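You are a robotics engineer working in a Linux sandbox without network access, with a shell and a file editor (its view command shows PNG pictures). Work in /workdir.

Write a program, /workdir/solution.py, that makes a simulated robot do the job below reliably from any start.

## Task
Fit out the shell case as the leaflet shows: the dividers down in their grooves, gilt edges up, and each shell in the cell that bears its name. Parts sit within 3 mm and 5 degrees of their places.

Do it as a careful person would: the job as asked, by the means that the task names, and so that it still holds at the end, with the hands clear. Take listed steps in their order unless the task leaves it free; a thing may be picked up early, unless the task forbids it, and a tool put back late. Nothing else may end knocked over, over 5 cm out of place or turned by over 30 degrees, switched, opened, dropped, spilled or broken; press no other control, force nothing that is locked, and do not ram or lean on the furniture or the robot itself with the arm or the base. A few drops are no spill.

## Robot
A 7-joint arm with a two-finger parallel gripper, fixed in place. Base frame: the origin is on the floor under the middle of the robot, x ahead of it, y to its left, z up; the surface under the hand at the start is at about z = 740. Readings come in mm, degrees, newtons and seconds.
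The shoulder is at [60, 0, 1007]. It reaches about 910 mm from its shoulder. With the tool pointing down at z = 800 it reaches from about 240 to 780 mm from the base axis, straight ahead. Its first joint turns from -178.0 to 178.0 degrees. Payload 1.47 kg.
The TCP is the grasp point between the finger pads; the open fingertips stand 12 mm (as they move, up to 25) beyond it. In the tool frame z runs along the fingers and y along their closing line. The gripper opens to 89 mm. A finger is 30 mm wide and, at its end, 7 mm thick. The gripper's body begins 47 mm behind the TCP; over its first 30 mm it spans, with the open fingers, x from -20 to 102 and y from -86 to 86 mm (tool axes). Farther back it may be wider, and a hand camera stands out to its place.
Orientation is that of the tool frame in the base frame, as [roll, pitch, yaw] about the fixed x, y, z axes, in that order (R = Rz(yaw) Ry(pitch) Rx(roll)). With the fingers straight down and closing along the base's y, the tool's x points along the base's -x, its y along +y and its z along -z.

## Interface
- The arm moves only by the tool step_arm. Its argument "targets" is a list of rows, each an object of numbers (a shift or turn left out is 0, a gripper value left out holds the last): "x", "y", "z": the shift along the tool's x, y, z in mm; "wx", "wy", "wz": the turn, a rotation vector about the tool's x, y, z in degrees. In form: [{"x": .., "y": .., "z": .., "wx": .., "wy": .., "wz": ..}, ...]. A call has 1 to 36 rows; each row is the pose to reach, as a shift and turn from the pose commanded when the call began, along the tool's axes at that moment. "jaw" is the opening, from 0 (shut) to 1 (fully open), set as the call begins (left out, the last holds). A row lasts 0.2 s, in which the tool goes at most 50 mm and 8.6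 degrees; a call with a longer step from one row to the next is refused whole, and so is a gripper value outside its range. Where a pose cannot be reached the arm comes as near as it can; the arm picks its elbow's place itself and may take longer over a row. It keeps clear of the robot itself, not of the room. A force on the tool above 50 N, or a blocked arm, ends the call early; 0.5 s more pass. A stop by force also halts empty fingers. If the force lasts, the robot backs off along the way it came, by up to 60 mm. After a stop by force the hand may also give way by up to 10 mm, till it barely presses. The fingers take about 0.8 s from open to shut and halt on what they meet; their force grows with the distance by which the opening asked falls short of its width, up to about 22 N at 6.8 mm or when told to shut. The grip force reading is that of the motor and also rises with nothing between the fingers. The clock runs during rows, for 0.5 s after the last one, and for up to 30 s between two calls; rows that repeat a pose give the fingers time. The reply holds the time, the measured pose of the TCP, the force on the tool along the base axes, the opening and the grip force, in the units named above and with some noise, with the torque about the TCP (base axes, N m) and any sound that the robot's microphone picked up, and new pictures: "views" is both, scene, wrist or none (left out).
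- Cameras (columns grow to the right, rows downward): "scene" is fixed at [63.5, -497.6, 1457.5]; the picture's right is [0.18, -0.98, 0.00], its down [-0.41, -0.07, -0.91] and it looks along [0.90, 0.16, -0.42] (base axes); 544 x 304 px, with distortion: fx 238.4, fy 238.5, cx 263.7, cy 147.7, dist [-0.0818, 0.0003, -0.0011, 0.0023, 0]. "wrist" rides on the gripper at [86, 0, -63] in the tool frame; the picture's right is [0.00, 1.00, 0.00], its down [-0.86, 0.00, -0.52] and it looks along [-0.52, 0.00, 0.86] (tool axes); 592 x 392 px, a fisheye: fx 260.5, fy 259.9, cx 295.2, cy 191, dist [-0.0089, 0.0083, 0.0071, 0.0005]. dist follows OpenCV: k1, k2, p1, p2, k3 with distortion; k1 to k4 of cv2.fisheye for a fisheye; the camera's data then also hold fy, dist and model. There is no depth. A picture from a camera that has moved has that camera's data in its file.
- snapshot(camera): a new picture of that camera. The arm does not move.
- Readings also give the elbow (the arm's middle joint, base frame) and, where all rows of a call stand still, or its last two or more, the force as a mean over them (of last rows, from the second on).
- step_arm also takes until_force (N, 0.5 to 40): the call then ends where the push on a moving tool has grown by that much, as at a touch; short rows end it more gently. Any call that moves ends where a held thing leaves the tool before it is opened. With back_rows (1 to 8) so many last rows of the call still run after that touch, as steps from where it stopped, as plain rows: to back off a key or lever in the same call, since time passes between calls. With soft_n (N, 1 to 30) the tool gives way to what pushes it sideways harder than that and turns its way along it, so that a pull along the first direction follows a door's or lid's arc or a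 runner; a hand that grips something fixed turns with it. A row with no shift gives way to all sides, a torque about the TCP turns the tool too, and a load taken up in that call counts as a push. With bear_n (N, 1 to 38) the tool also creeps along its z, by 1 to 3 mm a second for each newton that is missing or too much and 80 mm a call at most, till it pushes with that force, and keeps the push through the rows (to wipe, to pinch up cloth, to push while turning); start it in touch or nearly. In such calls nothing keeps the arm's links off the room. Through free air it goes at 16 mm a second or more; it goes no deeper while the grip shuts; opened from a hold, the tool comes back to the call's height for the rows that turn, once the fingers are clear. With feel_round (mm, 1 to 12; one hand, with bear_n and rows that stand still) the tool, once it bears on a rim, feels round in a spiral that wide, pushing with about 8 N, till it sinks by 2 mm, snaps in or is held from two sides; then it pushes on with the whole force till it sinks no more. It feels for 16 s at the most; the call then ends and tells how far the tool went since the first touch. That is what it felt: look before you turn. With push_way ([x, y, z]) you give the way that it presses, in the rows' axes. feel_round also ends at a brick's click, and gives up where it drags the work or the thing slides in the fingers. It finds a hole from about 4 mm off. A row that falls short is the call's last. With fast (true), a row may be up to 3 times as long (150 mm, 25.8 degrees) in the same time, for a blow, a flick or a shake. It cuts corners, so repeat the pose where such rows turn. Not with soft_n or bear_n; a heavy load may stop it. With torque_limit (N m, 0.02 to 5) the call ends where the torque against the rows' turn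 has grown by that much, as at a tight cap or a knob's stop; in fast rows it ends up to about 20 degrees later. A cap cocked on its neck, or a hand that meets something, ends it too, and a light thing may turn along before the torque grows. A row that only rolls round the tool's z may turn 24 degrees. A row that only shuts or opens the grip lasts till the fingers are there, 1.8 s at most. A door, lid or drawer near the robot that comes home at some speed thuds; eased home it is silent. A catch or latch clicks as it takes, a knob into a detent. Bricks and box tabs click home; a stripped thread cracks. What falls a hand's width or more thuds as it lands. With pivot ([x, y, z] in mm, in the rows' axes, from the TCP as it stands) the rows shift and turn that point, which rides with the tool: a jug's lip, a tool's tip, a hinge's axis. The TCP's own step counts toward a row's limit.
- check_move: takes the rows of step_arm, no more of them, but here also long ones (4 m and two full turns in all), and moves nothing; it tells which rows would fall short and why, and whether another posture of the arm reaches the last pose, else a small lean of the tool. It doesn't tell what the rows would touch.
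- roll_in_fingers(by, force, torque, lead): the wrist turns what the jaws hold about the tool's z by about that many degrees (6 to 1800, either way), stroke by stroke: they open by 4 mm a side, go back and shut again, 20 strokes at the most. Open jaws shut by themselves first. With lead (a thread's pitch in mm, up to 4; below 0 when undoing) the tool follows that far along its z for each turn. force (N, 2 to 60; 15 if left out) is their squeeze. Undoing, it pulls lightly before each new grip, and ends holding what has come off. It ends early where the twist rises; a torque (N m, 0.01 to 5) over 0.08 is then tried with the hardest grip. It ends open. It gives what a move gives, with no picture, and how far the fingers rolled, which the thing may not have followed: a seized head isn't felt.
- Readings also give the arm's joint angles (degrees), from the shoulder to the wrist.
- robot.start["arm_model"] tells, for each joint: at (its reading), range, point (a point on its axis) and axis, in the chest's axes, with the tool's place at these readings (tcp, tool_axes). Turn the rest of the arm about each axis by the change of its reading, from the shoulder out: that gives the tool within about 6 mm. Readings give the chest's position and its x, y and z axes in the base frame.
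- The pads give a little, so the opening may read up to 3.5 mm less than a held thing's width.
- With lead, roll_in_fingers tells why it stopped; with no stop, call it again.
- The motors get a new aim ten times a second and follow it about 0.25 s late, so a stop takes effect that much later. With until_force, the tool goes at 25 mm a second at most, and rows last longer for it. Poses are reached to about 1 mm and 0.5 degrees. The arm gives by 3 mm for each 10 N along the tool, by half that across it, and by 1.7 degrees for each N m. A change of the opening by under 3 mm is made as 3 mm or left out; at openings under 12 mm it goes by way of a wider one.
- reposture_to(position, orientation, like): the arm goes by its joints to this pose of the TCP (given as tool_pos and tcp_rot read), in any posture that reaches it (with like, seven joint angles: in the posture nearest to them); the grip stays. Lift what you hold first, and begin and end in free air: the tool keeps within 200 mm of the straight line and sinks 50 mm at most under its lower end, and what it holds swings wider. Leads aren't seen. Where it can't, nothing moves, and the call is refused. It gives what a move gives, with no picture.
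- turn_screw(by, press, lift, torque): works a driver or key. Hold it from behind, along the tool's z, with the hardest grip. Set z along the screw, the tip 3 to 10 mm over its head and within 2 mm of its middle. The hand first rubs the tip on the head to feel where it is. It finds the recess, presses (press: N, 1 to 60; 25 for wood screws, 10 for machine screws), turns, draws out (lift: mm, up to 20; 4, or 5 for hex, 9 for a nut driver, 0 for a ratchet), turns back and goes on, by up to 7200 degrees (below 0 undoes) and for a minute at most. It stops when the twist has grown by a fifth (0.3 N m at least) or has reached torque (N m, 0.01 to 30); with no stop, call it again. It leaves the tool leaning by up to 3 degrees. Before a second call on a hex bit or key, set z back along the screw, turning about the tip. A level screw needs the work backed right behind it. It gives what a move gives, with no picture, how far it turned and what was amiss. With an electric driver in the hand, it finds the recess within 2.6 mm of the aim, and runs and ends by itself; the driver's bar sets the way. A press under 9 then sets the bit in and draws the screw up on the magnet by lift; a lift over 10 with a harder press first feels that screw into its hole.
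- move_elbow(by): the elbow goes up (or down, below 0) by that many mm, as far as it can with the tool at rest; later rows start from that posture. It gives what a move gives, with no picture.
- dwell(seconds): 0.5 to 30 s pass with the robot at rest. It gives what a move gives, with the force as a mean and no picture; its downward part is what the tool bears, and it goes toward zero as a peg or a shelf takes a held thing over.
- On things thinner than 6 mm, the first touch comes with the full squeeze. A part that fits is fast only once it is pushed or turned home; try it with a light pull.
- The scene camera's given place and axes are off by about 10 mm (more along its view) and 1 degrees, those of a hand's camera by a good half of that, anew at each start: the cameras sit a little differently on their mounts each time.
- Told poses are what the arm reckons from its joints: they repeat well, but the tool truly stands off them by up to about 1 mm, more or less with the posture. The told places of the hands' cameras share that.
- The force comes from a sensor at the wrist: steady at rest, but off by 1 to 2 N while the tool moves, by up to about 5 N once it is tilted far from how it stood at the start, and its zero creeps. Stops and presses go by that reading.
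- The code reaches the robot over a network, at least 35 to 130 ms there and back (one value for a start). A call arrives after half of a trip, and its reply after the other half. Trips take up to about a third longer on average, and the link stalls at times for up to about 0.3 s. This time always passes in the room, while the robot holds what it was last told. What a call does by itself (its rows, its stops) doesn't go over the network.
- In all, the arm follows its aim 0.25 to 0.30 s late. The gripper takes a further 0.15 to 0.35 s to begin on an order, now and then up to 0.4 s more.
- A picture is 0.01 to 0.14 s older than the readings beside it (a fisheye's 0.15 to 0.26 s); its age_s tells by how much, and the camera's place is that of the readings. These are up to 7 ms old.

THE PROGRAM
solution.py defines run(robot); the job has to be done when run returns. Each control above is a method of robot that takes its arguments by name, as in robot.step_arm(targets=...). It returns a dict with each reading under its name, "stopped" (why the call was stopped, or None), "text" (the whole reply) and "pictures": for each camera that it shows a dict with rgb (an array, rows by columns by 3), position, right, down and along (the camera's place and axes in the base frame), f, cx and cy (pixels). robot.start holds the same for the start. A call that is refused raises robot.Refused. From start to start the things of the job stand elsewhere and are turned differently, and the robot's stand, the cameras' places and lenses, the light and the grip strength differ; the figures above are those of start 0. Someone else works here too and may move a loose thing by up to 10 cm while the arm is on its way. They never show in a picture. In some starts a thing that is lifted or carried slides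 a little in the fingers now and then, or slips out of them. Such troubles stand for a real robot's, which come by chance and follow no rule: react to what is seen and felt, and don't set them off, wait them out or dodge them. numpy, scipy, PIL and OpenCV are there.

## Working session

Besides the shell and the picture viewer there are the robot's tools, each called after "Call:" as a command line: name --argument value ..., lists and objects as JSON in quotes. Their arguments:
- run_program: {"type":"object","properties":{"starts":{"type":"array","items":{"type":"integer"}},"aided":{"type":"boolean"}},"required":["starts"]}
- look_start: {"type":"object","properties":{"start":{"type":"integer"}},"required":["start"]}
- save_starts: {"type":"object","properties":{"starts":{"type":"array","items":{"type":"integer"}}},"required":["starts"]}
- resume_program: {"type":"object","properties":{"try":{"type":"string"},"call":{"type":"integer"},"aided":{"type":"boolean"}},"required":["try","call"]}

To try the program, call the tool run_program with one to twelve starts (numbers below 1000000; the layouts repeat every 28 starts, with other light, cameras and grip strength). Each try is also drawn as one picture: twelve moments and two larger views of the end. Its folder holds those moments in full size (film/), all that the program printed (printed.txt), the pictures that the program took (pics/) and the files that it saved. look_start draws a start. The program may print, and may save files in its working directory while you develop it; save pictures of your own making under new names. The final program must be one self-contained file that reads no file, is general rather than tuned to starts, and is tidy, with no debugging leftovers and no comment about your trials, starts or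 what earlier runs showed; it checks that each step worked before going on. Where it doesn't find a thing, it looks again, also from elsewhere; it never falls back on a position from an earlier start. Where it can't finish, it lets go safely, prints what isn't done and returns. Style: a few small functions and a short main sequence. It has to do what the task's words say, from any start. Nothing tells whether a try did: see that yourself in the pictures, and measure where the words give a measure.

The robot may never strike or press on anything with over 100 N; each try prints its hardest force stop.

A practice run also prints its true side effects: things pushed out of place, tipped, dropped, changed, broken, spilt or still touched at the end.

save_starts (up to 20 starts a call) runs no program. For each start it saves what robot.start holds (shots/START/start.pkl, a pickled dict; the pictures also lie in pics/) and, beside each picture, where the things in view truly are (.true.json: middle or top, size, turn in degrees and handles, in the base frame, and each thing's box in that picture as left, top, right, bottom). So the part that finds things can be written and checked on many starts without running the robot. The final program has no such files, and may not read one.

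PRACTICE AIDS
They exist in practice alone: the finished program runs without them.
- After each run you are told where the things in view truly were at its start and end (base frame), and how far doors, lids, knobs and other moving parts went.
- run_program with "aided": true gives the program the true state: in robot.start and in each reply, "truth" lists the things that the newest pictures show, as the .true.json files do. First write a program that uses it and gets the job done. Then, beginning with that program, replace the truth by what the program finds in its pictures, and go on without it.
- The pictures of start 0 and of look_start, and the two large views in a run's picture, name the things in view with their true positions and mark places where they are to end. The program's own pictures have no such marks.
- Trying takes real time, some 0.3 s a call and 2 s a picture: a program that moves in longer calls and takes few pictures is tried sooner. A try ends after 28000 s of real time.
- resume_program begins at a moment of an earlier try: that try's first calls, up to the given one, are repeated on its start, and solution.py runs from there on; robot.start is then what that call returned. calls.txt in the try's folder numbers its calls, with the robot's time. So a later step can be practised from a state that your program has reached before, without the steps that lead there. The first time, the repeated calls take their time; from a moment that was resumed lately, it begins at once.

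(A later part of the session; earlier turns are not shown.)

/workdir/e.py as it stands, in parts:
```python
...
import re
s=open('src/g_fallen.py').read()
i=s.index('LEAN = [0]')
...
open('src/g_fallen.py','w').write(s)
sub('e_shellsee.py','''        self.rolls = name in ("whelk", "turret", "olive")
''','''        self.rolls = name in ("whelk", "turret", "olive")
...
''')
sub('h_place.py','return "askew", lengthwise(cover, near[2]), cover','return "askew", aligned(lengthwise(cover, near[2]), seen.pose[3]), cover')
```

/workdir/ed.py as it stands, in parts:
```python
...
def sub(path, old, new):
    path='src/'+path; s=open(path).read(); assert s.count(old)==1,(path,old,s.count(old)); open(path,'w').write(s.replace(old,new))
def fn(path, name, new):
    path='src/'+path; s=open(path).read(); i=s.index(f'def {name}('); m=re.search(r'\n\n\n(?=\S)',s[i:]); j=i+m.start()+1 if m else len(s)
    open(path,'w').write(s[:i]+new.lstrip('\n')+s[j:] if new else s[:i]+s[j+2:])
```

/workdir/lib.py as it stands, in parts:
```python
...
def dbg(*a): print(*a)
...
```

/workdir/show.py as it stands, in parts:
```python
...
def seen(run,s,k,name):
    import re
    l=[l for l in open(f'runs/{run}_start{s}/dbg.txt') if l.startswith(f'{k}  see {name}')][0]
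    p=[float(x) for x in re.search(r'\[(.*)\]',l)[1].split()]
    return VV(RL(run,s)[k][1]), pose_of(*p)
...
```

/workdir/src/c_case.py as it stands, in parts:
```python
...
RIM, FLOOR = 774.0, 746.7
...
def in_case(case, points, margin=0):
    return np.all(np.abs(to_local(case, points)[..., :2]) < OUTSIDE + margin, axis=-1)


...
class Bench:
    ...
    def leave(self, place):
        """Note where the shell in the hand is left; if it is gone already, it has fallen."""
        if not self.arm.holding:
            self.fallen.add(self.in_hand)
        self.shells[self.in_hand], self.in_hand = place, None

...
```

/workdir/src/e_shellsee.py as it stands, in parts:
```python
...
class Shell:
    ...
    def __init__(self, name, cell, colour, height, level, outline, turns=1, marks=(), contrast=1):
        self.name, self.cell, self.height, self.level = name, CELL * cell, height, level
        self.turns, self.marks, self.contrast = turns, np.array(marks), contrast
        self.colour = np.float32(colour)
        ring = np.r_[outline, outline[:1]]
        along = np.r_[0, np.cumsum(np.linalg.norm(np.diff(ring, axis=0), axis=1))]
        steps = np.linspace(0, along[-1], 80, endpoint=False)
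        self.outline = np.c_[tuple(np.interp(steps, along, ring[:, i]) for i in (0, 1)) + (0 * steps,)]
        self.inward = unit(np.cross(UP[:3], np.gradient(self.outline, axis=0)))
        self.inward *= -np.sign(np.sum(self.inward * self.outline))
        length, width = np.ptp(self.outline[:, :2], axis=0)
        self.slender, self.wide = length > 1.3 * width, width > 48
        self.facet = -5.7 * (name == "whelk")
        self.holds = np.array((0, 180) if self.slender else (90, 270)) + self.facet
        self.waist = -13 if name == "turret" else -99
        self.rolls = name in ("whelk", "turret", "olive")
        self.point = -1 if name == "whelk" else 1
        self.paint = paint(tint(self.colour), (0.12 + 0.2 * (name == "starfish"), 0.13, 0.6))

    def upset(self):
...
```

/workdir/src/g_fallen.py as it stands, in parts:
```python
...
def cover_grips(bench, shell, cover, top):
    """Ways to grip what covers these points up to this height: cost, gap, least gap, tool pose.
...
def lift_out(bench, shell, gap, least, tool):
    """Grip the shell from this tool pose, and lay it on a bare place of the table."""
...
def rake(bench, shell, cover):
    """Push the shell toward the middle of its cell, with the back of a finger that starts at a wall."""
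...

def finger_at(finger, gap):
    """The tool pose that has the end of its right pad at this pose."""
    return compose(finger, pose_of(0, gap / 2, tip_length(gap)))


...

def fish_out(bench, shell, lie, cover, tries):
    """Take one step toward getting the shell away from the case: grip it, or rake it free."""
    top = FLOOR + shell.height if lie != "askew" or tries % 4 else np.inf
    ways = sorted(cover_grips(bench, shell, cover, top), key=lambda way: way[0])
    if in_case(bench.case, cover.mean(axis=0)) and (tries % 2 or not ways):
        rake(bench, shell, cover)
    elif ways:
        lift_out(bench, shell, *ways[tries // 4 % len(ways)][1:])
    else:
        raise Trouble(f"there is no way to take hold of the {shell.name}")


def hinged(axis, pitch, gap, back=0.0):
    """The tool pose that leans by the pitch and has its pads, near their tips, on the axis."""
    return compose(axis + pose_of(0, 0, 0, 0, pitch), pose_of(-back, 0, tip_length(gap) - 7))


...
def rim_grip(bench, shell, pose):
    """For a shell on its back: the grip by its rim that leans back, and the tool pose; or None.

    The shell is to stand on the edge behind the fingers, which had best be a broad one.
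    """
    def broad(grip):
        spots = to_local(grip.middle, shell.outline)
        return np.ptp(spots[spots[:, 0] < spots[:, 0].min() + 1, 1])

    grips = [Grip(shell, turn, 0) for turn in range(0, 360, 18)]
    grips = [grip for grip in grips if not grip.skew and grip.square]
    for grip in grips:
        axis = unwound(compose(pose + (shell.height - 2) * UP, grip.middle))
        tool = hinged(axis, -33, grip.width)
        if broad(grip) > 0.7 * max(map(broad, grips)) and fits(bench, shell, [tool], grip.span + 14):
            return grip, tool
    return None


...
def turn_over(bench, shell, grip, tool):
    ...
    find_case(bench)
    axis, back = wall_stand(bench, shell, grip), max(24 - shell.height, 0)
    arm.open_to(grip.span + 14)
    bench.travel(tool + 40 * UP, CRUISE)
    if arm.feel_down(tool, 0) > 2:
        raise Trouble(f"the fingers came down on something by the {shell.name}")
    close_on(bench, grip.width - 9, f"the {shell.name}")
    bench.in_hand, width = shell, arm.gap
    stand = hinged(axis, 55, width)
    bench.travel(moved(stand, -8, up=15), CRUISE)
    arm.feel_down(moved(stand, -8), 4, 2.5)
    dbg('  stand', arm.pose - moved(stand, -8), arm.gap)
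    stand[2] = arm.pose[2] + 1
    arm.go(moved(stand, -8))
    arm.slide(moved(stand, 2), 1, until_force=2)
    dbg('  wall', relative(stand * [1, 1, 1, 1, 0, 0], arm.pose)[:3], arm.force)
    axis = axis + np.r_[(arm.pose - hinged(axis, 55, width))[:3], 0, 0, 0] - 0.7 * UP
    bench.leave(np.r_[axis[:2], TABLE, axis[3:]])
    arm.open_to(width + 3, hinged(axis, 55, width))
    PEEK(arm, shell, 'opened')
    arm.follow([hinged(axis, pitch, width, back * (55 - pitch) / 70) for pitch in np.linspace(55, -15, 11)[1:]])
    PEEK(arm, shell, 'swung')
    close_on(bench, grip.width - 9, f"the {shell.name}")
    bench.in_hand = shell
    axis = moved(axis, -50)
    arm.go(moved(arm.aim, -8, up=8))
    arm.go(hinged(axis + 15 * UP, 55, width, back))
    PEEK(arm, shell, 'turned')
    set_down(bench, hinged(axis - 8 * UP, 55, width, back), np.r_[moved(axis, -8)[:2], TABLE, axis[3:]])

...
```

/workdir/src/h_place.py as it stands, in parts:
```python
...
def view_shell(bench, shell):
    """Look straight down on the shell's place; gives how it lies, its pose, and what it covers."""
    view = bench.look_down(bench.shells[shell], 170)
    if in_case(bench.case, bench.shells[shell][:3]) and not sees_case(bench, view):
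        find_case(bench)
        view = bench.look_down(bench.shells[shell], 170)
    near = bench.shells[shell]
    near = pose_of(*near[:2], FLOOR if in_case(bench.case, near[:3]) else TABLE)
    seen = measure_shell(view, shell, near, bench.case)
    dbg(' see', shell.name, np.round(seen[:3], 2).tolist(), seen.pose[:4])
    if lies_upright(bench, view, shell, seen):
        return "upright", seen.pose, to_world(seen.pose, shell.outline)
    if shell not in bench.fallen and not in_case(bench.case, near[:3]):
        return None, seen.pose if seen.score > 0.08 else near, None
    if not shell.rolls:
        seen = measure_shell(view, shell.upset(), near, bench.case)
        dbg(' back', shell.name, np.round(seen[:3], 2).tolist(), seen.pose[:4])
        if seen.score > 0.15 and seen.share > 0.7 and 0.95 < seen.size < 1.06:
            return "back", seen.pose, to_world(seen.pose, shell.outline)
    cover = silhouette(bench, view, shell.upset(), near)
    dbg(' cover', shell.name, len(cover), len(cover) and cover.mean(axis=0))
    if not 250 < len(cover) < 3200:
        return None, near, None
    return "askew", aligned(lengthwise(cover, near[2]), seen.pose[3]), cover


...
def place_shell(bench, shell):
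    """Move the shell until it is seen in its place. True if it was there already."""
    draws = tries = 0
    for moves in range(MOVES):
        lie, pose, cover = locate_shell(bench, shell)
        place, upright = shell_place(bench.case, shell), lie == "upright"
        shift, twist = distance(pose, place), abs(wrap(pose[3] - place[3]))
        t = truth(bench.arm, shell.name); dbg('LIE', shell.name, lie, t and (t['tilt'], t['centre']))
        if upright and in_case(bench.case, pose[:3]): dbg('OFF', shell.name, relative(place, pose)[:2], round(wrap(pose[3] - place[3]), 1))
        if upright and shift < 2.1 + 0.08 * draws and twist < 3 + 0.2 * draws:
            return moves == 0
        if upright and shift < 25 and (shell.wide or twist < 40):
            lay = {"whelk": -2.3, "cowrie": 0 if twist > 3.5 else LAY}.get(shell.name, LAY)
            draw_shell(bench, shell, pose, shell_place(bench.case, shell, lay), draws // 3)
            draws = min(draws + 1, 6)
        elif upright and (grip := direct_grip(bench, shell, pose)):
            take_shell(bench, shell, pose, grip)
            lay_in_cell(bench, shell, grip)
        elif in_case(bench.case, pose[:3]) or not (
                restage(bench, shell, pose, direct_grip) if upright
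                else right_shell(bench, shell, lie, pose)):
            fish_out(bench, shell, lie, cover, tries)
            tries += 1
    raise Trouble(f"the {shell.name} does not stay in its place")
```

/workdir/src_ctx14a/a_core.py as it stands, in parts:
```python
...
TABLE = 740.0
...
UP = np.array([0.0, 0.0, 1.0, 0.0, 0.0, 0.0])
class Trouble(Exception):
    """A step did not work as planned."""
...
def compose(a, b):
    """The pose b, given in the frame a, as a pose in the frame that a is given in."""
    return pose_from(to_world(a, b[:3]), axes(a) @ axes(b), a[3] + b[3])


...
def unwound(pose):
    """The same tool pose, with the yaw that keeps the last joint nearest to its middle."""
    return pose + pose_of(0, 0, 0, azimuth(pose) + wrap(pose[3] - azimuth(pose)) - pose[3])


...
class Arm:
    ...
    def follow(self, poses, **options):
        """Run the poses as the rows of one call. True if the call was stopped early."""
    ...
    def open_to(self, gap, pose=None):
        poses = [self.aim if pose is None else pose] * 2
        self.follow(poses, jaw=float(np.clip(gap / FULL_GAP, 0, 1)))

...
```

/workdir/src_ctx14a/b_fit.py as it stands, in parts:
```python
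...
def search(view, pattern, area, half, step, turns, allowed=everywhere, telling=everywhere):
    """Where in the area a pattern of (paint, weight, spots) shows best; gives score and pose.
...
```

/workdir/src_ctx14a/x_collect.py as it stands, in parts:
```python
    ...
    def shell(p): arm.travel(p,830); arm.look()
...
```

```bash
cd /workdir && python - <<'E'
from ed import *
fn('g_fallen.py','finger_at',''); fn('g_fallen.py','pries',''); fn('g_fallen.py','pry_up','')
fn('g_fallen.py','fish_out','''def fish_out(bench, shell, lie, cover, tries):
    """Take one step toward getting the shell away from the case: grip it, or rake it free."""
    inside = in_case(bench.case, cover.mean(axis=0))
    top = np.inf if inside and lie == "askew" and tries % 4 == 0 else FLOOR + shell.height
    ways = sorted(cover_grips(bench, shell, cover, top), key=lambda way: way[0])
    if inside and (tries % 2 or not ways):
        rake(bench, shell, cover)
    elif ways:
        lift_out(bench, shell, *ways[tries // 4 % len(ways)][1:])
    else:
        raise Trouble(f"there is no way to take hold of the {shell.name}")
''')
sub('g_fallen.py','''    for grip in grips:
        axis = unwound(compose(pose + (shell.height - 2) * UP, grip.middle))
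        tool = hinged(axis, -33, grip.width)
''','''    for grip in np.random.permutation(grips):
        axis = unwound(compose(pose + (shell.height - 2 - shell.tips / 2) * UP, grip.middle))
        tool = hinged(axis, -33, grip.width, shell.tips)
''')
sub('g_fallen.py','''    stand = hinged(axis, 55, width)
''','''    stand = hinged(axis, 55, width, shell.tips)
''')
sub('g_fallen.py','''    axis = axis + np.r_[(arm.pose - hinged(axis, 55, width))[:3], 0, 0, 0] - 0.7 * UP
    bench.leave(np.r_[axis[:2], TABLE, axis[3:]])
    arm.open_to(width + 3, hinged(axis, 55, width))
''','''    axis = axis + np.r_[(arm.pose - hinged(axis, 55, width, shell.tips))[:3], 0, 0, 0] - 0.7 * UP
    bench.leave(np.r_[axis[:2], TABLE, axis[3:]])
    arm.open_to(width + 3, hinged(axis, 55, width, shell.tips))
''')
sub('g_fallen.py','''    arm.follow([hinged(axis, pitch, width, back * (55 - pitch) / 70) for pitch in np.linspace(55, -15, 11)[1:]])
''','''    arm.follow([hinged(axis, pitch, width, shift)
                for pitch, shift in np.linspace((55, shell.tips), (-15, back), 11)[1:]])
''')
sub('e_shellsee.py','''        self.point = -1 if name == "whelk" else 1
''','''        self.point = -1 if name == "whelk" else 1
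        self.tips = 9 * (name == "starfish")
''')
sub('h_place.py','seen.share > 0.7 and 0.95 < seen.size < 1.06','seen.share > 0.7 - shell.tips / 90 and 0.95 < seen.size < 1.06')
sub('h_place.py','250 < len(cover)','350 < len(cover)')
sub('h_place.py','''        if upright and shift < 2.1 + 0.08 * draws and twist < 3 + 0.2 * draws:
            return moves == 0
        if upright and shift < 25 and (shell.wide or twist < 40):
''','''        if upright and shift < min(2.1 + 0.08 * draws, 2.6) and twist < min(3 + 0.2 * draws, 4.2):
            return moves == 0
        if upright and shift < 25 and (shell.wide or twist < 40) and (draws < 8 or moves % 3):
''')
sub('h_place.py','draws = min(draws + 1, 6)','draws += 1')
E
python - <<'E'
import sys; sys.path.insert(0,'/workdir')
import os; os.chdir('/workdir')
from lib import *
for run,s in [('061',s) for s in (0,1,6,7,10,11,12,13)]:
    for l in open(f'runs/{run}_start{s}/dbg.txt'):
        if ' back ' in l and 'LIE' not in l: last=l.split('[')[1]
        if 'LIE' in l and ('askew' in l or 'back' in l) and not any(n in l for n in('whelk','turret','olive')):
            import re
            m=re.search(r'LIE (.*) (back|askew) \((\d+), \[(.*)\]',l)
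            if m and (int(m[3])>140 or m[2]=='back'): print(s,l.split()[0],m[1],m[2],m[3],m[4].split()[-1],last)
E
```

```text
0 347 moon snail back 148 759.0 0.72, 0.79, 1.05] 
0 377 moon snail back 159 750.0 0.66, 0.85, 0.99] 
0 423 moon snail back 159 750.0 0.72, 1.0, 1.0] 
0 996 starfish back 157 747.0 0.65, 0.72, 1.0] 
0 1011 starfish back 157 747.0 0.72, 0.72, 0.99] 
0 1026 starfish askew 157 747.0 0.71, 0.69, 0.99] 
0 1081 urchin back 180 751.0 0.92, 1.0, 1.02] 
0 1213 scallop back 167 753.0 0.43, 0.84, 0.99] 
0 1232 scallop back 167 753.0 0.49, 0.9, 0.99] 
0 1244 scallop back 167 753.0 0.37, 0.92, 0.99] 
0 1255 scallop back 167 753.0 0.35, 0.91, 0.99] 
0 1267 scallop back 167 753.0 0.42, 0.84, 0.99] 
0 1279 scallop back 167 753.0 0.42, 0.81, 1.0] 
0 1291 scallop back 167 753.0 0.37, 0.89, 1.0] 
0 1303 scallop back 167 753.0 0.54, 0.81, 1.0] 
0 1322 scallop back 167 753.0 0.38, 0.93, 1.0] 
0 1340 scallop back 167 753.0 0.34, 0.84, 0.99] 
0 1352 scallop back 167 753.0 0.37, 0.86, 0.99] 
0 1357 scallop back 167 753.0 0.4, 0.83, 0.99] 
0 1362 scallop back 167 753.0 0.37, 0.81, 1.0] 
0 1367 scallop back 167 753.0 0.36, 0.79, 1.0] 
1 729 urchin back 180 757.0 0.68, 0.94, 1.03] 
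1 753 urchin back 180 751.0 0.92, 1.0, 1.02] 
1 868 cowrie back 180 750.0 0.63, 1.0, 1.06] 
1 1225 cockle back 163 755.0 0.85, 0.87, 1.0] 
1 1246 cockle back 163 755.0 0.84, 0.8, 1.01] 
1 1265 cockle back 163 755.0 0.84, 0.97, 1.02] 
1 1289 cockle back 163 749.0 0.77, 1.0, 0.98] 
1 1333 cockle back 163 749.0 0.88, 0.92, 0.99] 
6 619 scallop back 167 753.0 0.47, 0.73, 1.01] 
6 631 scallop askew 167 753.0 0.45, 0.68, 1.01] 
6 643 scallop askew 167 753.0 0.55, 0.67, 1.02] 
6 662 scallop back 167 753.0 0.47, 0.73, 1.02] 
6 674 scallop back 167 753.0 0.48, 0.78, 1.02] 
6 679 scallop back 167 753.0 0.48, 0.79, 1.03] 
6 684 scallop back 167 753.0 0.5, 0.77, 1.03] 
6 689 scallop back 167 753.0 0.5, 0.75, 1.03] 
6 694 scallop back 167 753.0 0.55, 0.77, 1.02] 
6 699 scallop back 167 753.0 0.45, 0.76, 1.02] 
6 704 scallop back 167 753.0 0.47, 0.73, 1.03] 
6 709 scallop back 167 753.0 0.47, 0.74, 1.02] 
6 714 scallop back 167 753.0 0.53, 0.79, 1.02] 
6 753 cowrie back 118 759.0 0.26, 0.85, 1.01] 
6 775 cowrie askew 180 756.0 0.65, 0.49, 1.0] 
6 787 cowrie askew 180 756.0 0.67, 0.51, 1.0] 
6 811 cowrie back 180 750.0 0.77, 1.0, 1.03] 
6 1132 starfish askew 157 748.0 0.51, 0.68, 0.99] 
6 1154 starfish back 157 746.0 0.71, 0.71, 1.0] 
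6 1608 cockle back 157 756.0 0.88, 0.94, 0.99] 
6 1626 cockle back 163 755.0 0.89, 0.76, 1.0] 
6 1644 cockle back 163 755.0 0.87, 0.91, 1.0] 
6 1668 cockle back 163 749.0 0.79, 1.0, 0.98] 
7 618 urchin back 180 757.0 0.85, 0.92, 1.02] 
7 636 urchin back 180 757.0 0.87, 0.92, 1.02] 
7 654 urchin back 180 757.0 0.86, 0.92, 1.02] 
7 671 urchin back 180 757.0 0.86, 0.92, 1.03] 
7 689 urchin back 180 757.0 0.87, 0.92, 1.02] 
7 709 urchin back 180 757.0 0.87, 0.94, 1.02] 
7 726 urchin back 180 757.0 0.87, 0.92, 1.02] 
7 745 urchin back 180 757.0 0.86, 0.94, 1.02] 
7 762 urchin back 180 757.0 0.83, 0.94, 1.02] 
7 781 urchin back 180 757.0 0.86, 0.94, 1.02] 
7 799 urchin back 177 757.0 0.84, 0.95, 1.03] 
7 822 urchin back 180 751.0 0.92, 1.0, 1.02] 
10 434 scallop back 167 747.0 0.2, 0.95, 0.97] 
10 458 scallop back 167 747.0 0.29, 0.95, 0.98] 
10 1071 starfish back 157 746.0 0.78, 0.72, 0.97] 
10 1094 starfish back 157 746.0 0.8, 0.71, 0.98] 
10 1115 starfish back 157 746.0 0.79, 0.72, 0.98] 
10 1136 starfish back 157 746.0 0.75, 0.72, 0.98] 
10 1192 cockle back 163 749.0 0.86, 1.0, 0.96] 
10 1200 cockle back 163 749.0 0.87, 1.0, 0.97] 
10 1208 cockle back 163 749.0 0.86, 1.0, 0.97] 
11 373 cowrie back 151 757.0 0.54, 0.8, 1.05] 
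11 397 cowrie back 151 751.0 0.41, 0.92, 1.02] 
11 525 scallop back 167 753.0 0.56, 0.82, 1.01] 
11 544 scallop back 167 753.0 0.6, 0.83, 0.99] 
11 556 scallop back 167 753.0 0.53, 0.86, 1.0] 
11 568 scallop back 167 753.0 0.53, 0.85, 1.0] 
11 579 scallop back 167 753.0 0.51, 0.83, 1.0] 
11 591 scallop back 167 753.0 0.56, 0.81, 1.0] 
11 603 scallop back 167 753.0 0.53, 0.8, 1.0] 
11 615 scallop back 167 753.0 0.55, 0.77, 1.0] 
11 627 scallop back 167 753.0 0.56, 0.85, 1.0] 
11 646 scallop back 167 753.0 0.63, 0.83, 1.0] 
11 658 scallop back 167 753.0 0.56, 0.83, 1.01] 
11 670 scallop back 167 753.0 0.51, 0.81, 1.01] 
11 682 scallop back 167 753.0 0.55, 0.8, 1.01] 
11 1503 moon snail back 159 750.0 0.84, 1.0, 0.97] 
11 1544 moon snail back 158 750.0 0.69, 0.88, 0.97] 
11 1631 cockle back 163 755.0 0.89, 0.9, 0.99] 
11 1642 cockle back 163 755.0 0.93, 0.84, 0.99] 
11 1647 cockle back 163 755.0 0.92, 0.82, 0.99] 
11 1671 cockle back 163 749.0 0.92, 1.0, 0.97] 
12 608 cowrie askew 151 757.0 0.25, 0.7, 1.02] 
12 625 cowrie back 151 757.0 0.24, 0.71, 1.02] 
12 643 cowrie askew 180 756.0 0.58, 0.54, 0.99] 
12 667 cowrie back 180 750.0 0.59, 1.0, 1.05] 
12 690 cowrie back 180 750.0 0.64, 1.0, 1.05] 
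12 797 scallop back 167 747.0 0.51, 0.81, 1.01] 
12 820 scallop back 167 747.0 0.21, 0.91, 1.01] 
12 828 scallop back 167 747.0 0.23, 0.92, 1.01] 
12 836 scallop back 167 747.0 0.22, 0.91, 1.0] 
12 1614 moon snail askew 180 750.0 0.16, 0.2, 1.06] 
12 1632 moon snail askew 180 750.0 0.16, 0.2, 1.06] 
12 1651 moon snail askew 180 750.0 0.16, 0.14, 1.03] 
12 1669 moon snail askew 180 750.0 0.15, 0.16, 1.03] 
12 1688 moon snail askew 180 750.0 0.16, 0.24, 0.95] 
12 1705 moon snail askew 180 750.0 0.15, 0.2, 0.8] 
12 1724 moon snail askew 180 750.0 0.16, 0.18, 1.03] 
12 1742 moon snail askew 180 750.0 0.15, 0.2, 1.05] 
12 1754 moon snail askew 180 750.0 0.16, 0.16, 1.04] 
12 1772 moon snail askew 180 750.0 0.16, 0.22, 1.06] 
12 1791 moon snail askew 180 750.0 0.16, 0.26, 0.82] 
12 1809 moon snail askew 180 750.0 0.16, 0.14, 1.03] 
12 1828 moon snail askew 180 750.0 0.15, 0.22, 0.95] 
12 1845 moon snail askew 180 750.0 0.16, 0.24, 0.94] 
12 1889 cockle back 163 749.0 0.85, 1.0, 1.0] 
13 539 urchin back 180 757.0 0.94, 0.96, 1.02] 
13 572 urchin back 180 751.0 0.91, 1.0, 1.01] 
13 663 moon snail back 158 756.0 0.87, 0.89, 0.97] 
13 687 moon snail back 159 750.0 0.87, 0.84, 0.98] 
13 1058 starfish back 157 747.0 0.71, 0.75, 1.0] 
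13 1074 starfish back 157 747.0 0.7, 0.74, 0.99] 
13 1090 starfish back 157 747.0 0.72, 0.72, 0.99] 
13 1132 cockle back 163 749.0 0.78, 0.86, 0.95] 
13 1155 cockle back 163 749.0 0.9, 1.0, 0.96] 
13 1814 scallop back 167 747.0 0.26, 0.96, 0.99] 
```

```bash
cd /workdir && python - <<'E'
from ed import *
sub('h_place.py','seen.share > 0.7 - shell.tips / 90 and 0.95 < seen.size < 1.06','seen.share > 0.6 and 0.93 < seen.size < 1.09')
E
./build.sh src/x_dropshell.py; cp -r src src_ctx15a; cat drops.py
```

```text
import sys,glob,re,collections
tot=collections.Counter()
for d in sorted(glob.glob(f'runs/{sys.argv[1]}_start*'),key=lambda d:int(d.split('start')[1])):
    acts='';drop=None
    for l in open(d+'/dbg.txt'):
        w=l.split()
        if len(w)<2: continue
        if w[1]=='DROP': drop=l.strip(); acts=''
        elif w[1]=='LIE': acts+=' '+{'upright':'U','back':'B','askew':'A'}[[x for x in w if x in('upright','back','askew')][0]]+(re.search(r'\((\d+)',l)[1] if '(' in l else '?')
        elif w[1] in('snatch',): acts+='s'+('+' if 'True' in l else '-')
        elif w[1] in('rake','draw','took','roll','stand','laid','push','tip'): acts+={'rake':'k','draw':'d','took':'t','roll':'r','stand':'T','laid':'L','push':'p','tip':'i'}[w[1]]
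        elif w[1]=='TROUBLE' and 'dropped' not in l: acts+='!'+('CRASH' if 'CRASH' in l else '')
        elif w[1]=='RESULT':
            ok='FAILED' not in l; tot[ok]+=1
            if not ok or len(sys.argv)>2 or len(acts)>45: print(d[14:],re.sub(r' +',' ',drop or '').replace('DROP ','').replace('.',''),'|',acts,'|',re.sub(r'.*(ok|FAILED)',r'\1',l.strip()).replace('array','')[:70])
            drop=None
print(tot)
```

Call:
run_program --starts '[0,6,10,13,2,3]' --aided true

```text
start 0: the program ran to its end; ended at 2560 s after 1639 calls; force stops 0; side effects: none; picture: runs/071_start0/film.png
truly, at the start (base frame, mm): shell case middle [447.0, 204.0, 757.0], turned 93.0 degrees; long divider middle [521.0, 558.0, 760.0], turned -1.0 degrees; long divider middle [520.0, 510.0, 760.0], turned -1.0 degrees; short divider middle [520.0, 462.0, 760.0], turned -1.0 degrees; short divider middle [519.0, 414.0, 760.0], turned -1.0 degrees; small scallop shell middle [843.0, -110.0, 747.0], turned -37.0 degrees; small whelk shell middle [611.0, -14.0, 753.0], turned 163.0 degrees; small cockle shell middle [741.0, 58.0, 750.0], turned 2.0 degrees; small cowrie shell middle [509.0, -132.0, 750.0], turned -141.0 degrees; small red starfish middle [691.0, 239.0, 747.0], turned -73.0 degrees; small moon snail shell middle [670.0, -237.0, 750.0], turned 87.0 degrees; small turret shell middle [395.0, -1.0, 749.0], turned 177.0 degrees; small urchin shell middle [503.0, -210.0, 751.0], turned -119.0 degrees; small olive shell middle [399.0, -79.0, 750.0], turned 17.0 degrees; divider block middle [520.0, 486.0, 747.0], turned -1.0 degrees
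truly, at the end (base frame, mm): shell case middle [447.0, 202.0, 757.0], turned 93.0 degrees; long divider middle [413.0, 200.0, 760.0], turned 93.0 degrees; long divider middle [482.0, 203.0, 760.0], turned 93.0 degrees; short divider middle [445.0, 242.0, 760.0], turned -177.0 degrees; short divider middle [449.0, 162.0, 760.0], turned 3.0 degrees; small scallop shell middle [360.0, 519.0, 747.0], turned 77.0 degrees; small whelk shell middle [381.0, 200.0, 759.0], turned 92.0 degrees; small cockle shell middle [378.0, 280.0, 756.0], turned 92.0 degrees; small cowrie shell middle [454.0, 121.0, 756.0], turned 92.0 degrees; small red starfish middle [443.0, 201.0, 752.0], turned 167.0 degrees; small moon snail shell middle [448.0, 283.0, 756.0], turned 92.0 degrees; small turret shell middle [523.0, 123.0, 755.0], turned 92.0 degrees; small urchin shell middle [520.0, 205.0, 757.0], turned 93.0 degrees; small olive shell middle [515.0, 286.0, 756.0], turned 93.0 degrees; divider block middle [520.0, 485.0, 747.0], turned -1.0 degrees

start 6: the program ran to its end; ended at 2666 s after 1587 calls; force stops 0; side effects: none; picture: runs/071_start6/film.png
truly, at the start (base frame, mm): shell case middle [596.0, 209.0, 757.0], turned -89.0 degrees; long divider middle [503.0, 546.0, 760.0], turned 8.0 degrees; long divider middle [509.0, 498.0, 760.0], turned 8.0 degrees; short divider middle [516.0, 451.0, 760.0], turned 8.0 degrees; short divider middle [523.0, 403.0, 760.0], turned 8.0 degrees; small scallop shell middle [746.0, -13.0, 747.0], turned 5.0 degrees; small whelk shell middle [493.0, -15.0, 753.0], turned -108.0 degrees; small cockle shell middle [642.0, 0.0, 750.0], turned 114.0 degrees; small cowrie shell middle [547.0, -190.0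, 750.0], turned -142.0 degrees; small red starfish middle [769.0, 229.0, 747.0], turned 125.0 degrees; small moon snail shell middle [590.0, -109.0, 750.0], turned -139.0 degrees; small turret shell middle [566.0, -18.0, 749.0], turned 78.0 degrees; small urchin shell middle [413.0, -128.0, 751.0], turned 166.0 degrees; small olive shell middle [670.0, -238.0, 750.0], turned -139.0 degrees; divider block middle [513.0, 474.0, 747.0], turned 8.0 degrees
truly, at the end (base frame, mm): shell case middle [596.0, 209.0, 757.0], turned -89.0 degrees; long divider middle [630.0, 210.0, 760.0], turned 91.0 degrees; long divider middle [562.0, 208.0, 760.0], turned 91.0 degrees; short divider middle [597.0, 169.0, 760.0], turned 1.0 degrees; short divider middle [595.0, 250.0, 760.0], turned -179.0 degrees; small scallop shell middle [660.0, 291.0, 753.0], turned -86.0 degrees; small whelk shell middle [662.0, 209.0, 759.0], turned -90.0 degrees; small cockle shell middle [664.0, 129.0, 756.0], turned -89.0 degrees; small cowrie shell middle [589.0, 289.0, 756.0], turned -92.0 degrees; small red starfish middle [529.0, 25.0, 746.0], turned -157.0 degrees; small moon snail shell middle [593.0, 127.0, 756.0], turned -89.0 degrees; small turret shell middle [520.0, 289.0, 755.0], turned -90.0 degrees; small urchin shell middle [401.0, 105.0, 751.0], turned -47.0 degrees; small olive shell middle [525.0, 126.0, 756.0], turned -88.0 degrees; divider block middle [513.0, 473.0, 747.0], turned 8.0 degrees; shell case leaflet middle [933.0, 129.0, 873.0], turned -90.0 degrees

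start 10: the program ran to its end; ended at 2859 s after 1655 calls; force stops 0; side effects: none; picture: runs/071_start10/film.png
truly, at the start (base frame, mm): shell case middle [555.0, 250.0, 757.0], turned -90.0 degrees; long divider middle [474.0, 612.0, 760.0], turned -6.0 degrees; long divider middle [469.0, 565.0, 760.0], turned -6.0 degrees; short divider middle [464.0, 517.0, 760.0], turned -6.0 degrees; short divider middle [458.0, 469.0, 760.0], turned -6.0 degrees; small scallop shell middle [624.0, -9.0, 747.0], turned -47.0 degrees; small whelk shell middle [505.0, 68.0, 753.0], turned -92.0 degrees; small cockle shell middle [422.0, -198.0, 750.0], turned -83.0 degrees; small cowrie shell middle [432.0, -58.0, 750.0], turned 138.0 degrees; small red starfish middle [733.0, 108.0, 747.0], turned 36.0 degrees; small moon snail shell middle [744.0, -14.0, 750.0], turned 153.0 degrees; small turret shell middle [583.0, -188.0, 749.0], turned 42.0 degrees; small urchin shell middle [306.0, 148.0, 751.0], turned 96.0 degrees; small olive shell middle [492.0, -155.0, 750.0], turned -11.0 degrees
truly, at the end (base frame, mm): shell case middle [555.0, 250.0, 757.0], turned -90.0 degrees; long divider middle [589.0, 250.0, 760.0], turned 90.0 degrees; long divider middle [521.0, 250.0, 760.0], turned 90.0 degrees; short divider middle [555.0, 210.0, 760.0], turned 0.0 degrees; short divider middle [555.0, 291.0, 760.0], turned 0.0 degrees; small scallop shell middle [622.0, 250.0, 753.0], turned 68.0 degrees; small whelk shell middle [495.0, 37.0, 753.0], turned -4.0 degrees; small cockle shell middle [620.0, 169.0, 756.0], turned -91.0 degrees; small cowrie shell middle [552.0, 330.0, 756.0], turned -89.0 degrees; small red starfish middle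 [627.0, -40.0, 747.0], turned 125.0 degrees; small moon snail shell middle [550.0, 169.0, 756.0], turned -88.0 degrees; small turret shell middle [481.0, 332.0, 755.0], turned -92.0 degrees; small urchin shell middle [481.0, 251.0, 757.0], turned -90.0 degrees; small olive shell middle [481.0, 168.0, 756.0], turned -90.0 degrees; divider block middle [466.0, 540.0, 747.0], turned -6.0 degrees

start 13: the program ran to its end; ended at 2654 s after 1574 calls; force stops 0; side effects: none; picture: runs/071_start13/film.png
truly, at the start (base frame, mm): shell case middle [463.0, 261.0, 757.0], turned 180.0 degrees; long divider middle [483.0, 593.0, 760.0], turned 26.0 degrees; long divider middle [504.0, 550.0, 760.0], turned 26.0 degrees; short divider middle [525.0, 507.0, 760.0], turned 26.0 degrees; short divider middle [547.0, 464.0, 760.0], turned 26.0 degrees; small scallop shell middle [730.0, -56.0, 747.0], turned -25.0 degrees; small whelk shell middle [702.0, 372.0, 753.0], turned -48.0 degrees; small cockle shell middle [647.0, -150.0, 750.0], turned 111.0 degrees; small cowrie shell middle [395.0, 54.0, 750.0], turned 9.0 degrees; small red starfish middle [614.0, 47.0, 747.0], turned -92.0 degrees; small moon snail shell middle [735.0, 91.0, 750.0], turned 23.0 degrees; small turret shell middle [515.0, -78.0, 749.0], turned -161.0 degrees; small urchin shell middle [502.0, -152.0, 751.0], turned 68.0 degrees; small olive shell middle [529.0, 31.0, 750.0], turned -123.0 degrees
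truly, at the end (base frame, mm): shell case middle [463.0, 262.0, 757.0], turned 180.0 degrees; long divider middle [462.0, 227.0, 760.0], turned 180.0 degrees; long divider middle [463.0, 297.0, 760.0], turned -1.0 degrees; short divider middle [422.0, 262.0, 760.0], turned 89.0 degrees; short divider middle [503.0, 261.0, 760.0], turned 89.0 degrees; small scallop shell middle [544.0, 195.0, 753.0], turned -178.0 degrees; small whelk shell middle [461.0, 196.0, 759.0], turned 178.0 degrees; small cockle shell middle [381.0, 197.0, 756.0], turned 179.0 degrees; small cowrie shell middle [542.0, 265.0, 756.0], turned -179.0 degrees; small red starfish middle [463.0, 265.0, 753.0], turned 178.0 degrees; small moon snail shell middle [382.0, 266.0, 756.0], turned 179.0 degrees; small turret shell middle [544.0, 335.0, 755.0], turned 179.0 degrees; small urchin shell middle [463.0, 334.0, 757.0], turned 179.0 degrees; small olive shell middle [382.0, 335.0, 756.0], turned -179.0 degrees; divider block middle [515.0, 528.0, 747.0], turned 26.0 degrees

start 2: the program ran to its end; ended at 3028 s after 1806 calls; force stops 0; side effects: none; picture: runs/071_start2/film.png
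truly, at the start (base frame, mm): shell case middle [625.0, 142.0, 757.0], turned -170.0 degrees; long divider middle [548.0, 547.0, 760.0], turned 18.0 degrees; long divider middle [562.0, 501.0, 760.0], turned 18.0 degrees; short divider middle [577.0, 455.0, 760.0], turned 18.0 degrees; short divider middle [592.0, 410.0, 760.0], turned 18.0 degrees; small scallop shell middle [311.0, 7.0, 747.0], turned -125.0 degrees; small whelk shell middle [485.0, -270.0, 753.0], turned 30.0 degrees; small cockle shell middle [538.0, -41.0, 750.0], turned 31.0 degrees; small cowrie shell middle [351.0, 102.0, 750.0], turned 43.0 degrees; small red starfish middle [699.0, -137.0, 747.0], turned 157.0 degrees; small moon snail shell middle [717.0, -44.0, 750.0], turned -50.0 degrees; small turret shell middle [571.0, -154.0, 749.0], turned 20.0 degrees; small urchin shell middle [377.0, -206.0, 751.0], turned -112.0 degrees; small olive shell middle [422.0, 161.0, 750.0], turned 124.0 degrees
truly, at the end (base frame, mm): shell case middle [625.0, 142.0, 757.0], turned -170.0 degrees; long divider middle [631.0, 108.0, 760.0], turned 10.0 degrees; long divider middle [619.0, 176.0, 760.0], turned 10.0 degrees; short divider middle [585.0, 135.0, 760.0], turned 100.0 degrees; short divider middle [665.0, 149.0, 760.0], turned 100.0 degrees; small scallop shell middle [646.0, 84.0, 753.0], turned -161.0 degrees; small whelk shell middle [617.0, -166.0, 750.0], turned 97.0 degrees; small cockle shell middle [557.0, 64.0, 756.0], turned -171.0 degrees; small cowrie shell middle [703.0, 160.0, 756.0], turned -168.0 degrees; small red starfish middle [625.0, 145.0, 753.0], turned -169.0 degrees; small moon snail shell middle [620.0, 63.0, 757.0], turned 166.0 degrees; small turret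 shell middle [603.0, 370.0, 750.0], turned -72.0 degrees; small urchin shell middle [611.0, 213.0, 757.0], turned -170.0 degrees; small olive shell middle [532.0, 200.0, 756.0], turned -169.0 degrees; divider block middle [570.0, 478.0, 747.0], turned 18.0 degrees; shell case leaflet middle [909.0, 211.0, 873.0], turned -88.0 degrees

start 3: the program ran to its end; ended at 2779 s after 1663 calls; force stops 0; side effects: none; picture: runs/071_start3/film.png
truly, at the start (base frame, mm): shell case middle [388.0, 73.0, 757.0], turned 94.0 degrees; long divider middle [676.0, 465.0, 760.0], turned -6.0 degrees; long divider middle [671.0, 418.0, 760.0], turned -6.0 degrees; short divider middle [666.0, 370.0, 760.0], turned -6.0 degrees; short divider middle [661.0, 322.0, 760.0], turned -6.0 degrees; small scallop shell middle [584.0, -152.0, 747.0], turned -13.0 degrees; small whelk shell middle [731.0, -47.0, 753.0], turned -115.0 degrees; small cockle shell middle [650.0, -41.0, 750.0], turned 86.0 degrees; small cowrie shell middle [366.0, -133.0, 750.0], turned -11.0 degrees; small red starfish middle [677.0, 69.0, 747.0], turned 119.0 degrees; small moon snail shell middle [448.0, -138.0, 750.0], turned -94.0 degrees; small turret shell middle [678.0, -151.0, 749.0], turned 151.0 degrees; small urchin shell middle [574.0, 78.0, 751.0], turned -41.0 degrees; small olive shell middle [597.0, -271.0, 750.0], turned 42.0 degrees
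truly, at the end (base frame, mm): shell case middle [388.0, 68.0, 757.0], turned 94.0 degrees; long divider middle [353.0, 65.0, 760.0], turned 94.0 degrees; long divider middle [423.0, 70.0, 760.0], turned 94.0 degrees; short divider middle [385.0, 108.0, 760.0], turned 4.0 degrees; short divider middle [391.0, 27.0, 760.0], turned 4.0 degrees; small scallop shell middle [328.0, -16.0, 753.0], turned 96.0 degrees; small whelk shell middle [322.0, 64.0, 759.0], turned 96.0 degrees; small cockle shell middle [318.0, 145.0, 756.0], turned 93.0 degrees; small cowrie shell middle [447.0, -274.0, 752.0], turned 11.0 degrees; small red starfish middle [379.0, 62.0, 752.0], turned 148.0 degrees; small moon snail shell middle [387.0, 149.0, 756.0], turned 94.0 degrees; small turret shell middle [467.0, -9.0, 755.0], turned 94.0 degrees; small urchin shell middle [461.0, 72.0, 757.0], turned 94.0 degrees; small olive shell middle [455.0, 154.0, 756.0], turned 94.0 degrees
```

```bash
cd /workdir; python drops.py 071 all | cut -c1-230; grep -h -A12 CRASH runs/071*/dbg.txt | head -40
```

```text
0 279 cockle in cell [-0 -1] off [-21 92] z 10 yaw -3 tilt 171 |  A171s+ B163T U0tL U0 | ok (0, ([ 0.5, -0.3]), 0)
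0 402 moon snail in cell [1 0] off [61 93] z 9 yaw -74 tilt 158 |  B158s+ B159T U0tL U0 | ok (0, ([-0.5, -0.8]), 0)
0 512 olive in cell [-0 -1] off [-58 -68] z 8 yaw 11 tilt 178 |  A178s+ A178tt A90tt U0tL U0 | ok (0, ([0.4, 0.9]), 1)
0 695 whelk in cell [-1 0] off [205 176] z 24 yaw 21 tilt 59 |  A59s+ U0tL U0 | ok (0, ([-0. ,  0.8]), 0)
0 784 starfish out cell [ 0 -1] off [ 44 -126 ] z 1 yaw 54 tilt 157 |  B157! B157! U157tL B157 B157 B157 A157 A157s- A157 A157s- A157 A157s- B157kk B157k B157k B157k! | FAILED the starfish does not stay in its place (157, ([2.2, 7
0 1022 urchin in cell [-1 -1] off [208 106] z 23 yaw -20 tilt 63 |  U63! B180s+ B180T U0tL U0 | ok (0, ([ 0.3, -0.3]), -1)
0 1235 scallop in cell [1 1] off [-184 -02] z 19 yaw 119 tilt 119 |  A119s+ B167t!! | FAILED the scallop is not to be seen (167, ([401.9,   6.8]), -16)
0 1408 cowrie in cell [-1 -0] off [ 112 -191] z 20 yaw 96 tilt 114 |  A114s+ B151t B151T U0tL U0d U0d U0 | ok (0, ([-0.2,  0.7]), -1)
0 1581 turret in cell [-1 -1] off [-71 6 ] z 8 yaw 46 tilt 0 |  A0s+ U0tL U0 | ok (0, ([-1.2,  0.3]), -1)
2 282 turret in cell [-1 0] off [218 181] z 19 yaw 40 tilt 81 |  A81s- A81kk A69s+ A90tt A171tt A134tt! A90tt! A90tt A171t! | FAILED the fingers did not get the turret (152, ([  65.4, -196.1]), 98
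2 694 cowrie in cell [-0 -0] off [-06 -56] z 9 yaw -29 tilt 0 |  U0s+ U0tL U0d U0 | ok (0, ([-0.2,  0.8]), 2)
2 785 urchin in cell [ 0 -1] off [214 32 ] z 38 yaw -4 tilt 0 |  A0s+ U0tL U0 | ok (0, ([0.7, 1.3]), 0)
2 876 scallop in cell [0 1] off [ 09 -36] z 6 yaw 10 tilt 0 |  U0kk U0k U0k U0k U0k U0k U0kk U0k U0k U0k U0k U0k U0k U0k! | FAILED the scallop does not stay in its place (0, ([79.1, -2.6]), 7)
2 1089 olive out cell [ 1 -1] off [1561 -143] z 3 yaw -171 tilt 135 |  A135t A90t U0t U0tL U0 | ok (0, ([-0.3,  0.1]), 1)
2 1240 starfish out cell [-0 1] off [-226 669] z 14 yaw -17 tilt 43 |  A43s+ U0tL U0 | ok (0, ([1.6, 1.5]), 1)
2 1319 moon snail in cell [0 1] off [177 95] z 17 yaw -15 tilt 169 |  A169s- A177kk A157kk A145kk A154s- A155kk A149kk A149kk A152s- A152kk A150kk A151kk A150s- A147kk! | FAILED the moon snail does not stay in its place (146, ([-6
2 1591 whelk out cell [1 1] off [ 147 1426] z 3 yaw -95 tilt 90 |  A90s+ A90t! A90! A90! | FAILED the fingers did not get the whelk (90, ([ 62.9, 237.6]), -93)
2 1731 cockle out cell [1 1] off [ -88 1059] z 2 yaw 94 tilt 163 |  B163T U0tL U0 | ok (0, ([-1.3,  0.5]), -1)
3 260 cockle in cell [-0 -1] off [-48 54] z 9 yaw -4 tilt 0 |  U0s+ U0tL U0 | ok (0, ([ 0.3, -0.7]), -1)
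3 339 moon snail in cell [-1 -0] off [146 -92] z 9 yaw 102 tilt 159 |  B159k B180k B158k B158k B158k B157k B157k B157k B157s+ B159T U0tL U0 | ok (0, ([ 0.4, -0.7]), 1)
3 539 whelk out cell [-1 -1] off [-244 -905] z 3 yaw -80 tilt 90 |  A90tt U0tL U0 | ok (0, ([1.8, 1.9]), 2)
3 646 olive out cell [-1 -1] off [ 172 -899] z 3 yaw -40 tilt 90 |  A90tt U0tL U0 | ok (0, ([0.8, 0.4]), 1)
3 750 scallop out cell [-1 -1] off [-748 249] z 0 yaw -49 tilt 0 |  U0t U0tL U0d U0 | ok (0, ([0.7, 1.2]), 2)
3 846 starfish in cell [-0 0] off [-126 42] z 5 yaw 62 tilt 157 |  A157s- A157k A157k B157k A157s- B157kk B157kk A157k A157s- B157k A157k B157k B157kk B157k! | FAILED the starfish does not stay in its place (157, ([-1.2, 13. ]), 5
3 1073 urchin in cell [-0 -1] off [-7 -8] z 10 yaw 10 tilt 180 |  B180s- B180k B180s+ B180T U0tL U0 | ok (0, ([-0.6,  0.2]), 0)
3 1208 cowrie in cell [-1 0] off [-123 18 ] z 16 yaw -42 tilt 98 |  A98s+ A117s+ A117s+ A117s+ A117s+ A117s+ A117s+ A117s+ A117s+ A117s+ A117s+ A117s+ A117s+ A117s+! | FAILED the cowrie does not stay in its place (117, ([-263.5,  
3 1580 turret out cell [-1 -1] off [ -553 -1111] z -1 yaw -158 tilt 90 |  A90tt U0tL U0 | ok (0, ([-0.3, -0. ]), 0)
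6 251 turret in cell [-1 -1] off [ 29 -41] z 8 yaw 1 tilt 0 |  U0d U0 | ok (0, ([-0.4, -1. ]), -1)
6 289 scallop out cell [1 1] off [ 51 881] z 0 yaw 149 tilt 167 |  B167t B167T U0tL U0 | ok (0, ([ 0.1, -0.2]), 2)
6 406 cowrie in cell [-0 0] off [-17 143] z 12 yaw -63 tilt 128 |  A128s- A118kk B151s+ B151t B151T U0tL U0d U0d U0d U0d U0 | ok (0, ([ 1. , -2.2]), -3)
6 629 urchin in cell [ 1 -1] off [-16 156] z 13 yaw 40 tilt 146 |  B146kk B152kk B180kk B180kk B180s+s+ B180! B180! B180! | FAILED there is no room to turn the urchin over (180, ([  99.4, -126. 
6 787 whelk in cell [-0 1] off [ -36 -174] z 9 yaw 15 tilt 111 |  A111s- A111k A132s+ A132tt A90tt A90tt A90tt A162tt A90tt U0tL U0 | ok (0, ([0.4, 1.5]), -1)
6 1241 starfish out cell [ 1 -1] off [977 143] z -1 yaw -89 tilt 157 |  B157! B157! B157! | FAILED the fingers did not get the starfish (157, ([185.7, -67.6]), -6
6 1321 olive in cell [ 1 -1] off [404 10 ] z 37 yaw 0 tilt 1 |  A1s+ U0tL U0 | ok (0, ([-1.1, -0.5]), 1)
6 1412 cockle out cell [1 0] off [1016 01] z 2 yaw 164 tilt 163 |  B163T U0tL U0 | ok (0, ([-0.9,  1.1]), 0)
6 1504 moon snail in cell [ 1 -0] off [ 15 -49] z 9 yaw -135 tilt 159 |  B159s+ B159T U0tL U0 | ok (0, ([ 0.4, -1.7]), 0)
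10 258 scallop in cell [0 1] off [265 41] z 24 yaw 27 tilt 49 |  A49s- B167k B167k B167 B167 B167 B167 B167 B167 B167 B167 B167 B167 B167! | FAILED the scallop does not stay in its place (167, ([81.7,  3.2]), 15
10 391 turret in cell [ 1 -1] off [226 241] z 23 yaw 25 tilt 40 |  A40s+ A71tt A134tt A171tt A90tt U0tL U0d U0 | ok (0, ([0.8, 0.2]), -1)
10 697 cowrie in cell [0 0] off [ 79 162] z 10 yaw -1 tilt 152 |  B152kk B151kk B148s+ B152T U0tL U0d U0 | ok (0, ([2.2, 1.2]), 1)
10 859 whelk out cell [ 1 -0] off [1372 -16] z 3 yaw 168 tilt 90 |  A90tt U0tL! U0tL! U0tL! | FAILED the whelk does not go into its cell (0, ([ 213.1, -125.6]), 86)
10 1012 urchin in cell [ 0 -1] off [61 49] z 10 yaw 17 tilt 180 |  B180s+ B180T U0tL U0 | ok (0, ([-0., -0.]), 0)
10 1127 starfish in cell [1 1] off [-10 24] z 22 yaw -14 tilt 96 |  A96s+ B157! A157s+ B157! B157! | FAILED the fingers did not get the starfish (157, ([293.9,  75.6]), -1
10 1256 cockle out cell [1 0] off [1113 216] z 2 yaw -166 tilt 163 |  B163T U0tL U0 | ok (0, ([0.9, 0.9]), -1)
10 1347 olive in cell [ 1 -1] off [23 139] z 17 yaw 63 tilt 53 |  A53s- A50kk A56s- A56kk A56s+ A56tt U0tL U0d U0 | ok (0, ([ 0.9, -0.6]), 0)
10 1564 moon snail out cell [1 1] off [1149 14] z 3 yaw -180 tilt 158 |  B158T U0tL U0d U0 | ok (0, ([ 0.8, -0.8]), 2)
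13 253 olive out cell [-0 1] off [-218 612] z 3 yaw -2 tilt 90 |  A90t U0tL U0 | ok (0, ([0.5, 0.3]), 1)
13 350 urchin in cell [-0 1] off [ -76 -104] z 10 yaw 12 tilt 178 |  B178kk B180kk B176s+ B180T U0tL U0 | ok (0, ([1.2, 1.8]), -1)
13 507 moon snail in cell [-1 1] off [18 -07] z 9 yaw -65 tilt 0 |  A0s- U0k U0kk U0k U0s+ U0tL U0 | ok (0, ([-0. ,  0.5]), 0)
13 658 turret in cell [-1 1] off [73 01] z 5 yaw 52 tilt 90 |  A90s+ A90tt A171tt A134tt A90tt U0tL U0 | ok (0, ([ 0.9, -1.2]), -1)
13 940 starfish in cell [0 0] off [273 77] z 19 yaw 68 tilt 99 |  A99s+ B157T! U0t U0tL U0 | ok (0, ([2.9, 0.8]), -1)
13 1074 cockle out cell [0 1] off [ 212 138 ] z 2 yaw 62 tilt 163 |  B163T U0tL U0 | ok (0, ([0.6, 0.5]), 0)
13 1161 cowrie in cell [-1 -0] off [ 93 -79] z 10 yaw 79 tilt 152 |  B152kk B180k B180s+ B180T U0tL U0d U0 | ok (0, ([ 2.5, -0.7]), 2)
13 1342 whelk in cell [-0 1] off [ -01 -10 ] z 12 yaw 20 tilt 0 |  U0d U0d U0d U0d U0d U0d U0d U0d U0d U0s+ U0tL U0 | ok (0, ([1.4, 0.6]), -1)
13 1537 scallop out cell [-1 1] off [-1069 1083] z 0 yaw -100 tilt 0 |  U0tL U0 | ok (0, ([-0.4,  0.6]), 3)
Counter({True: 41, False: 13})
```

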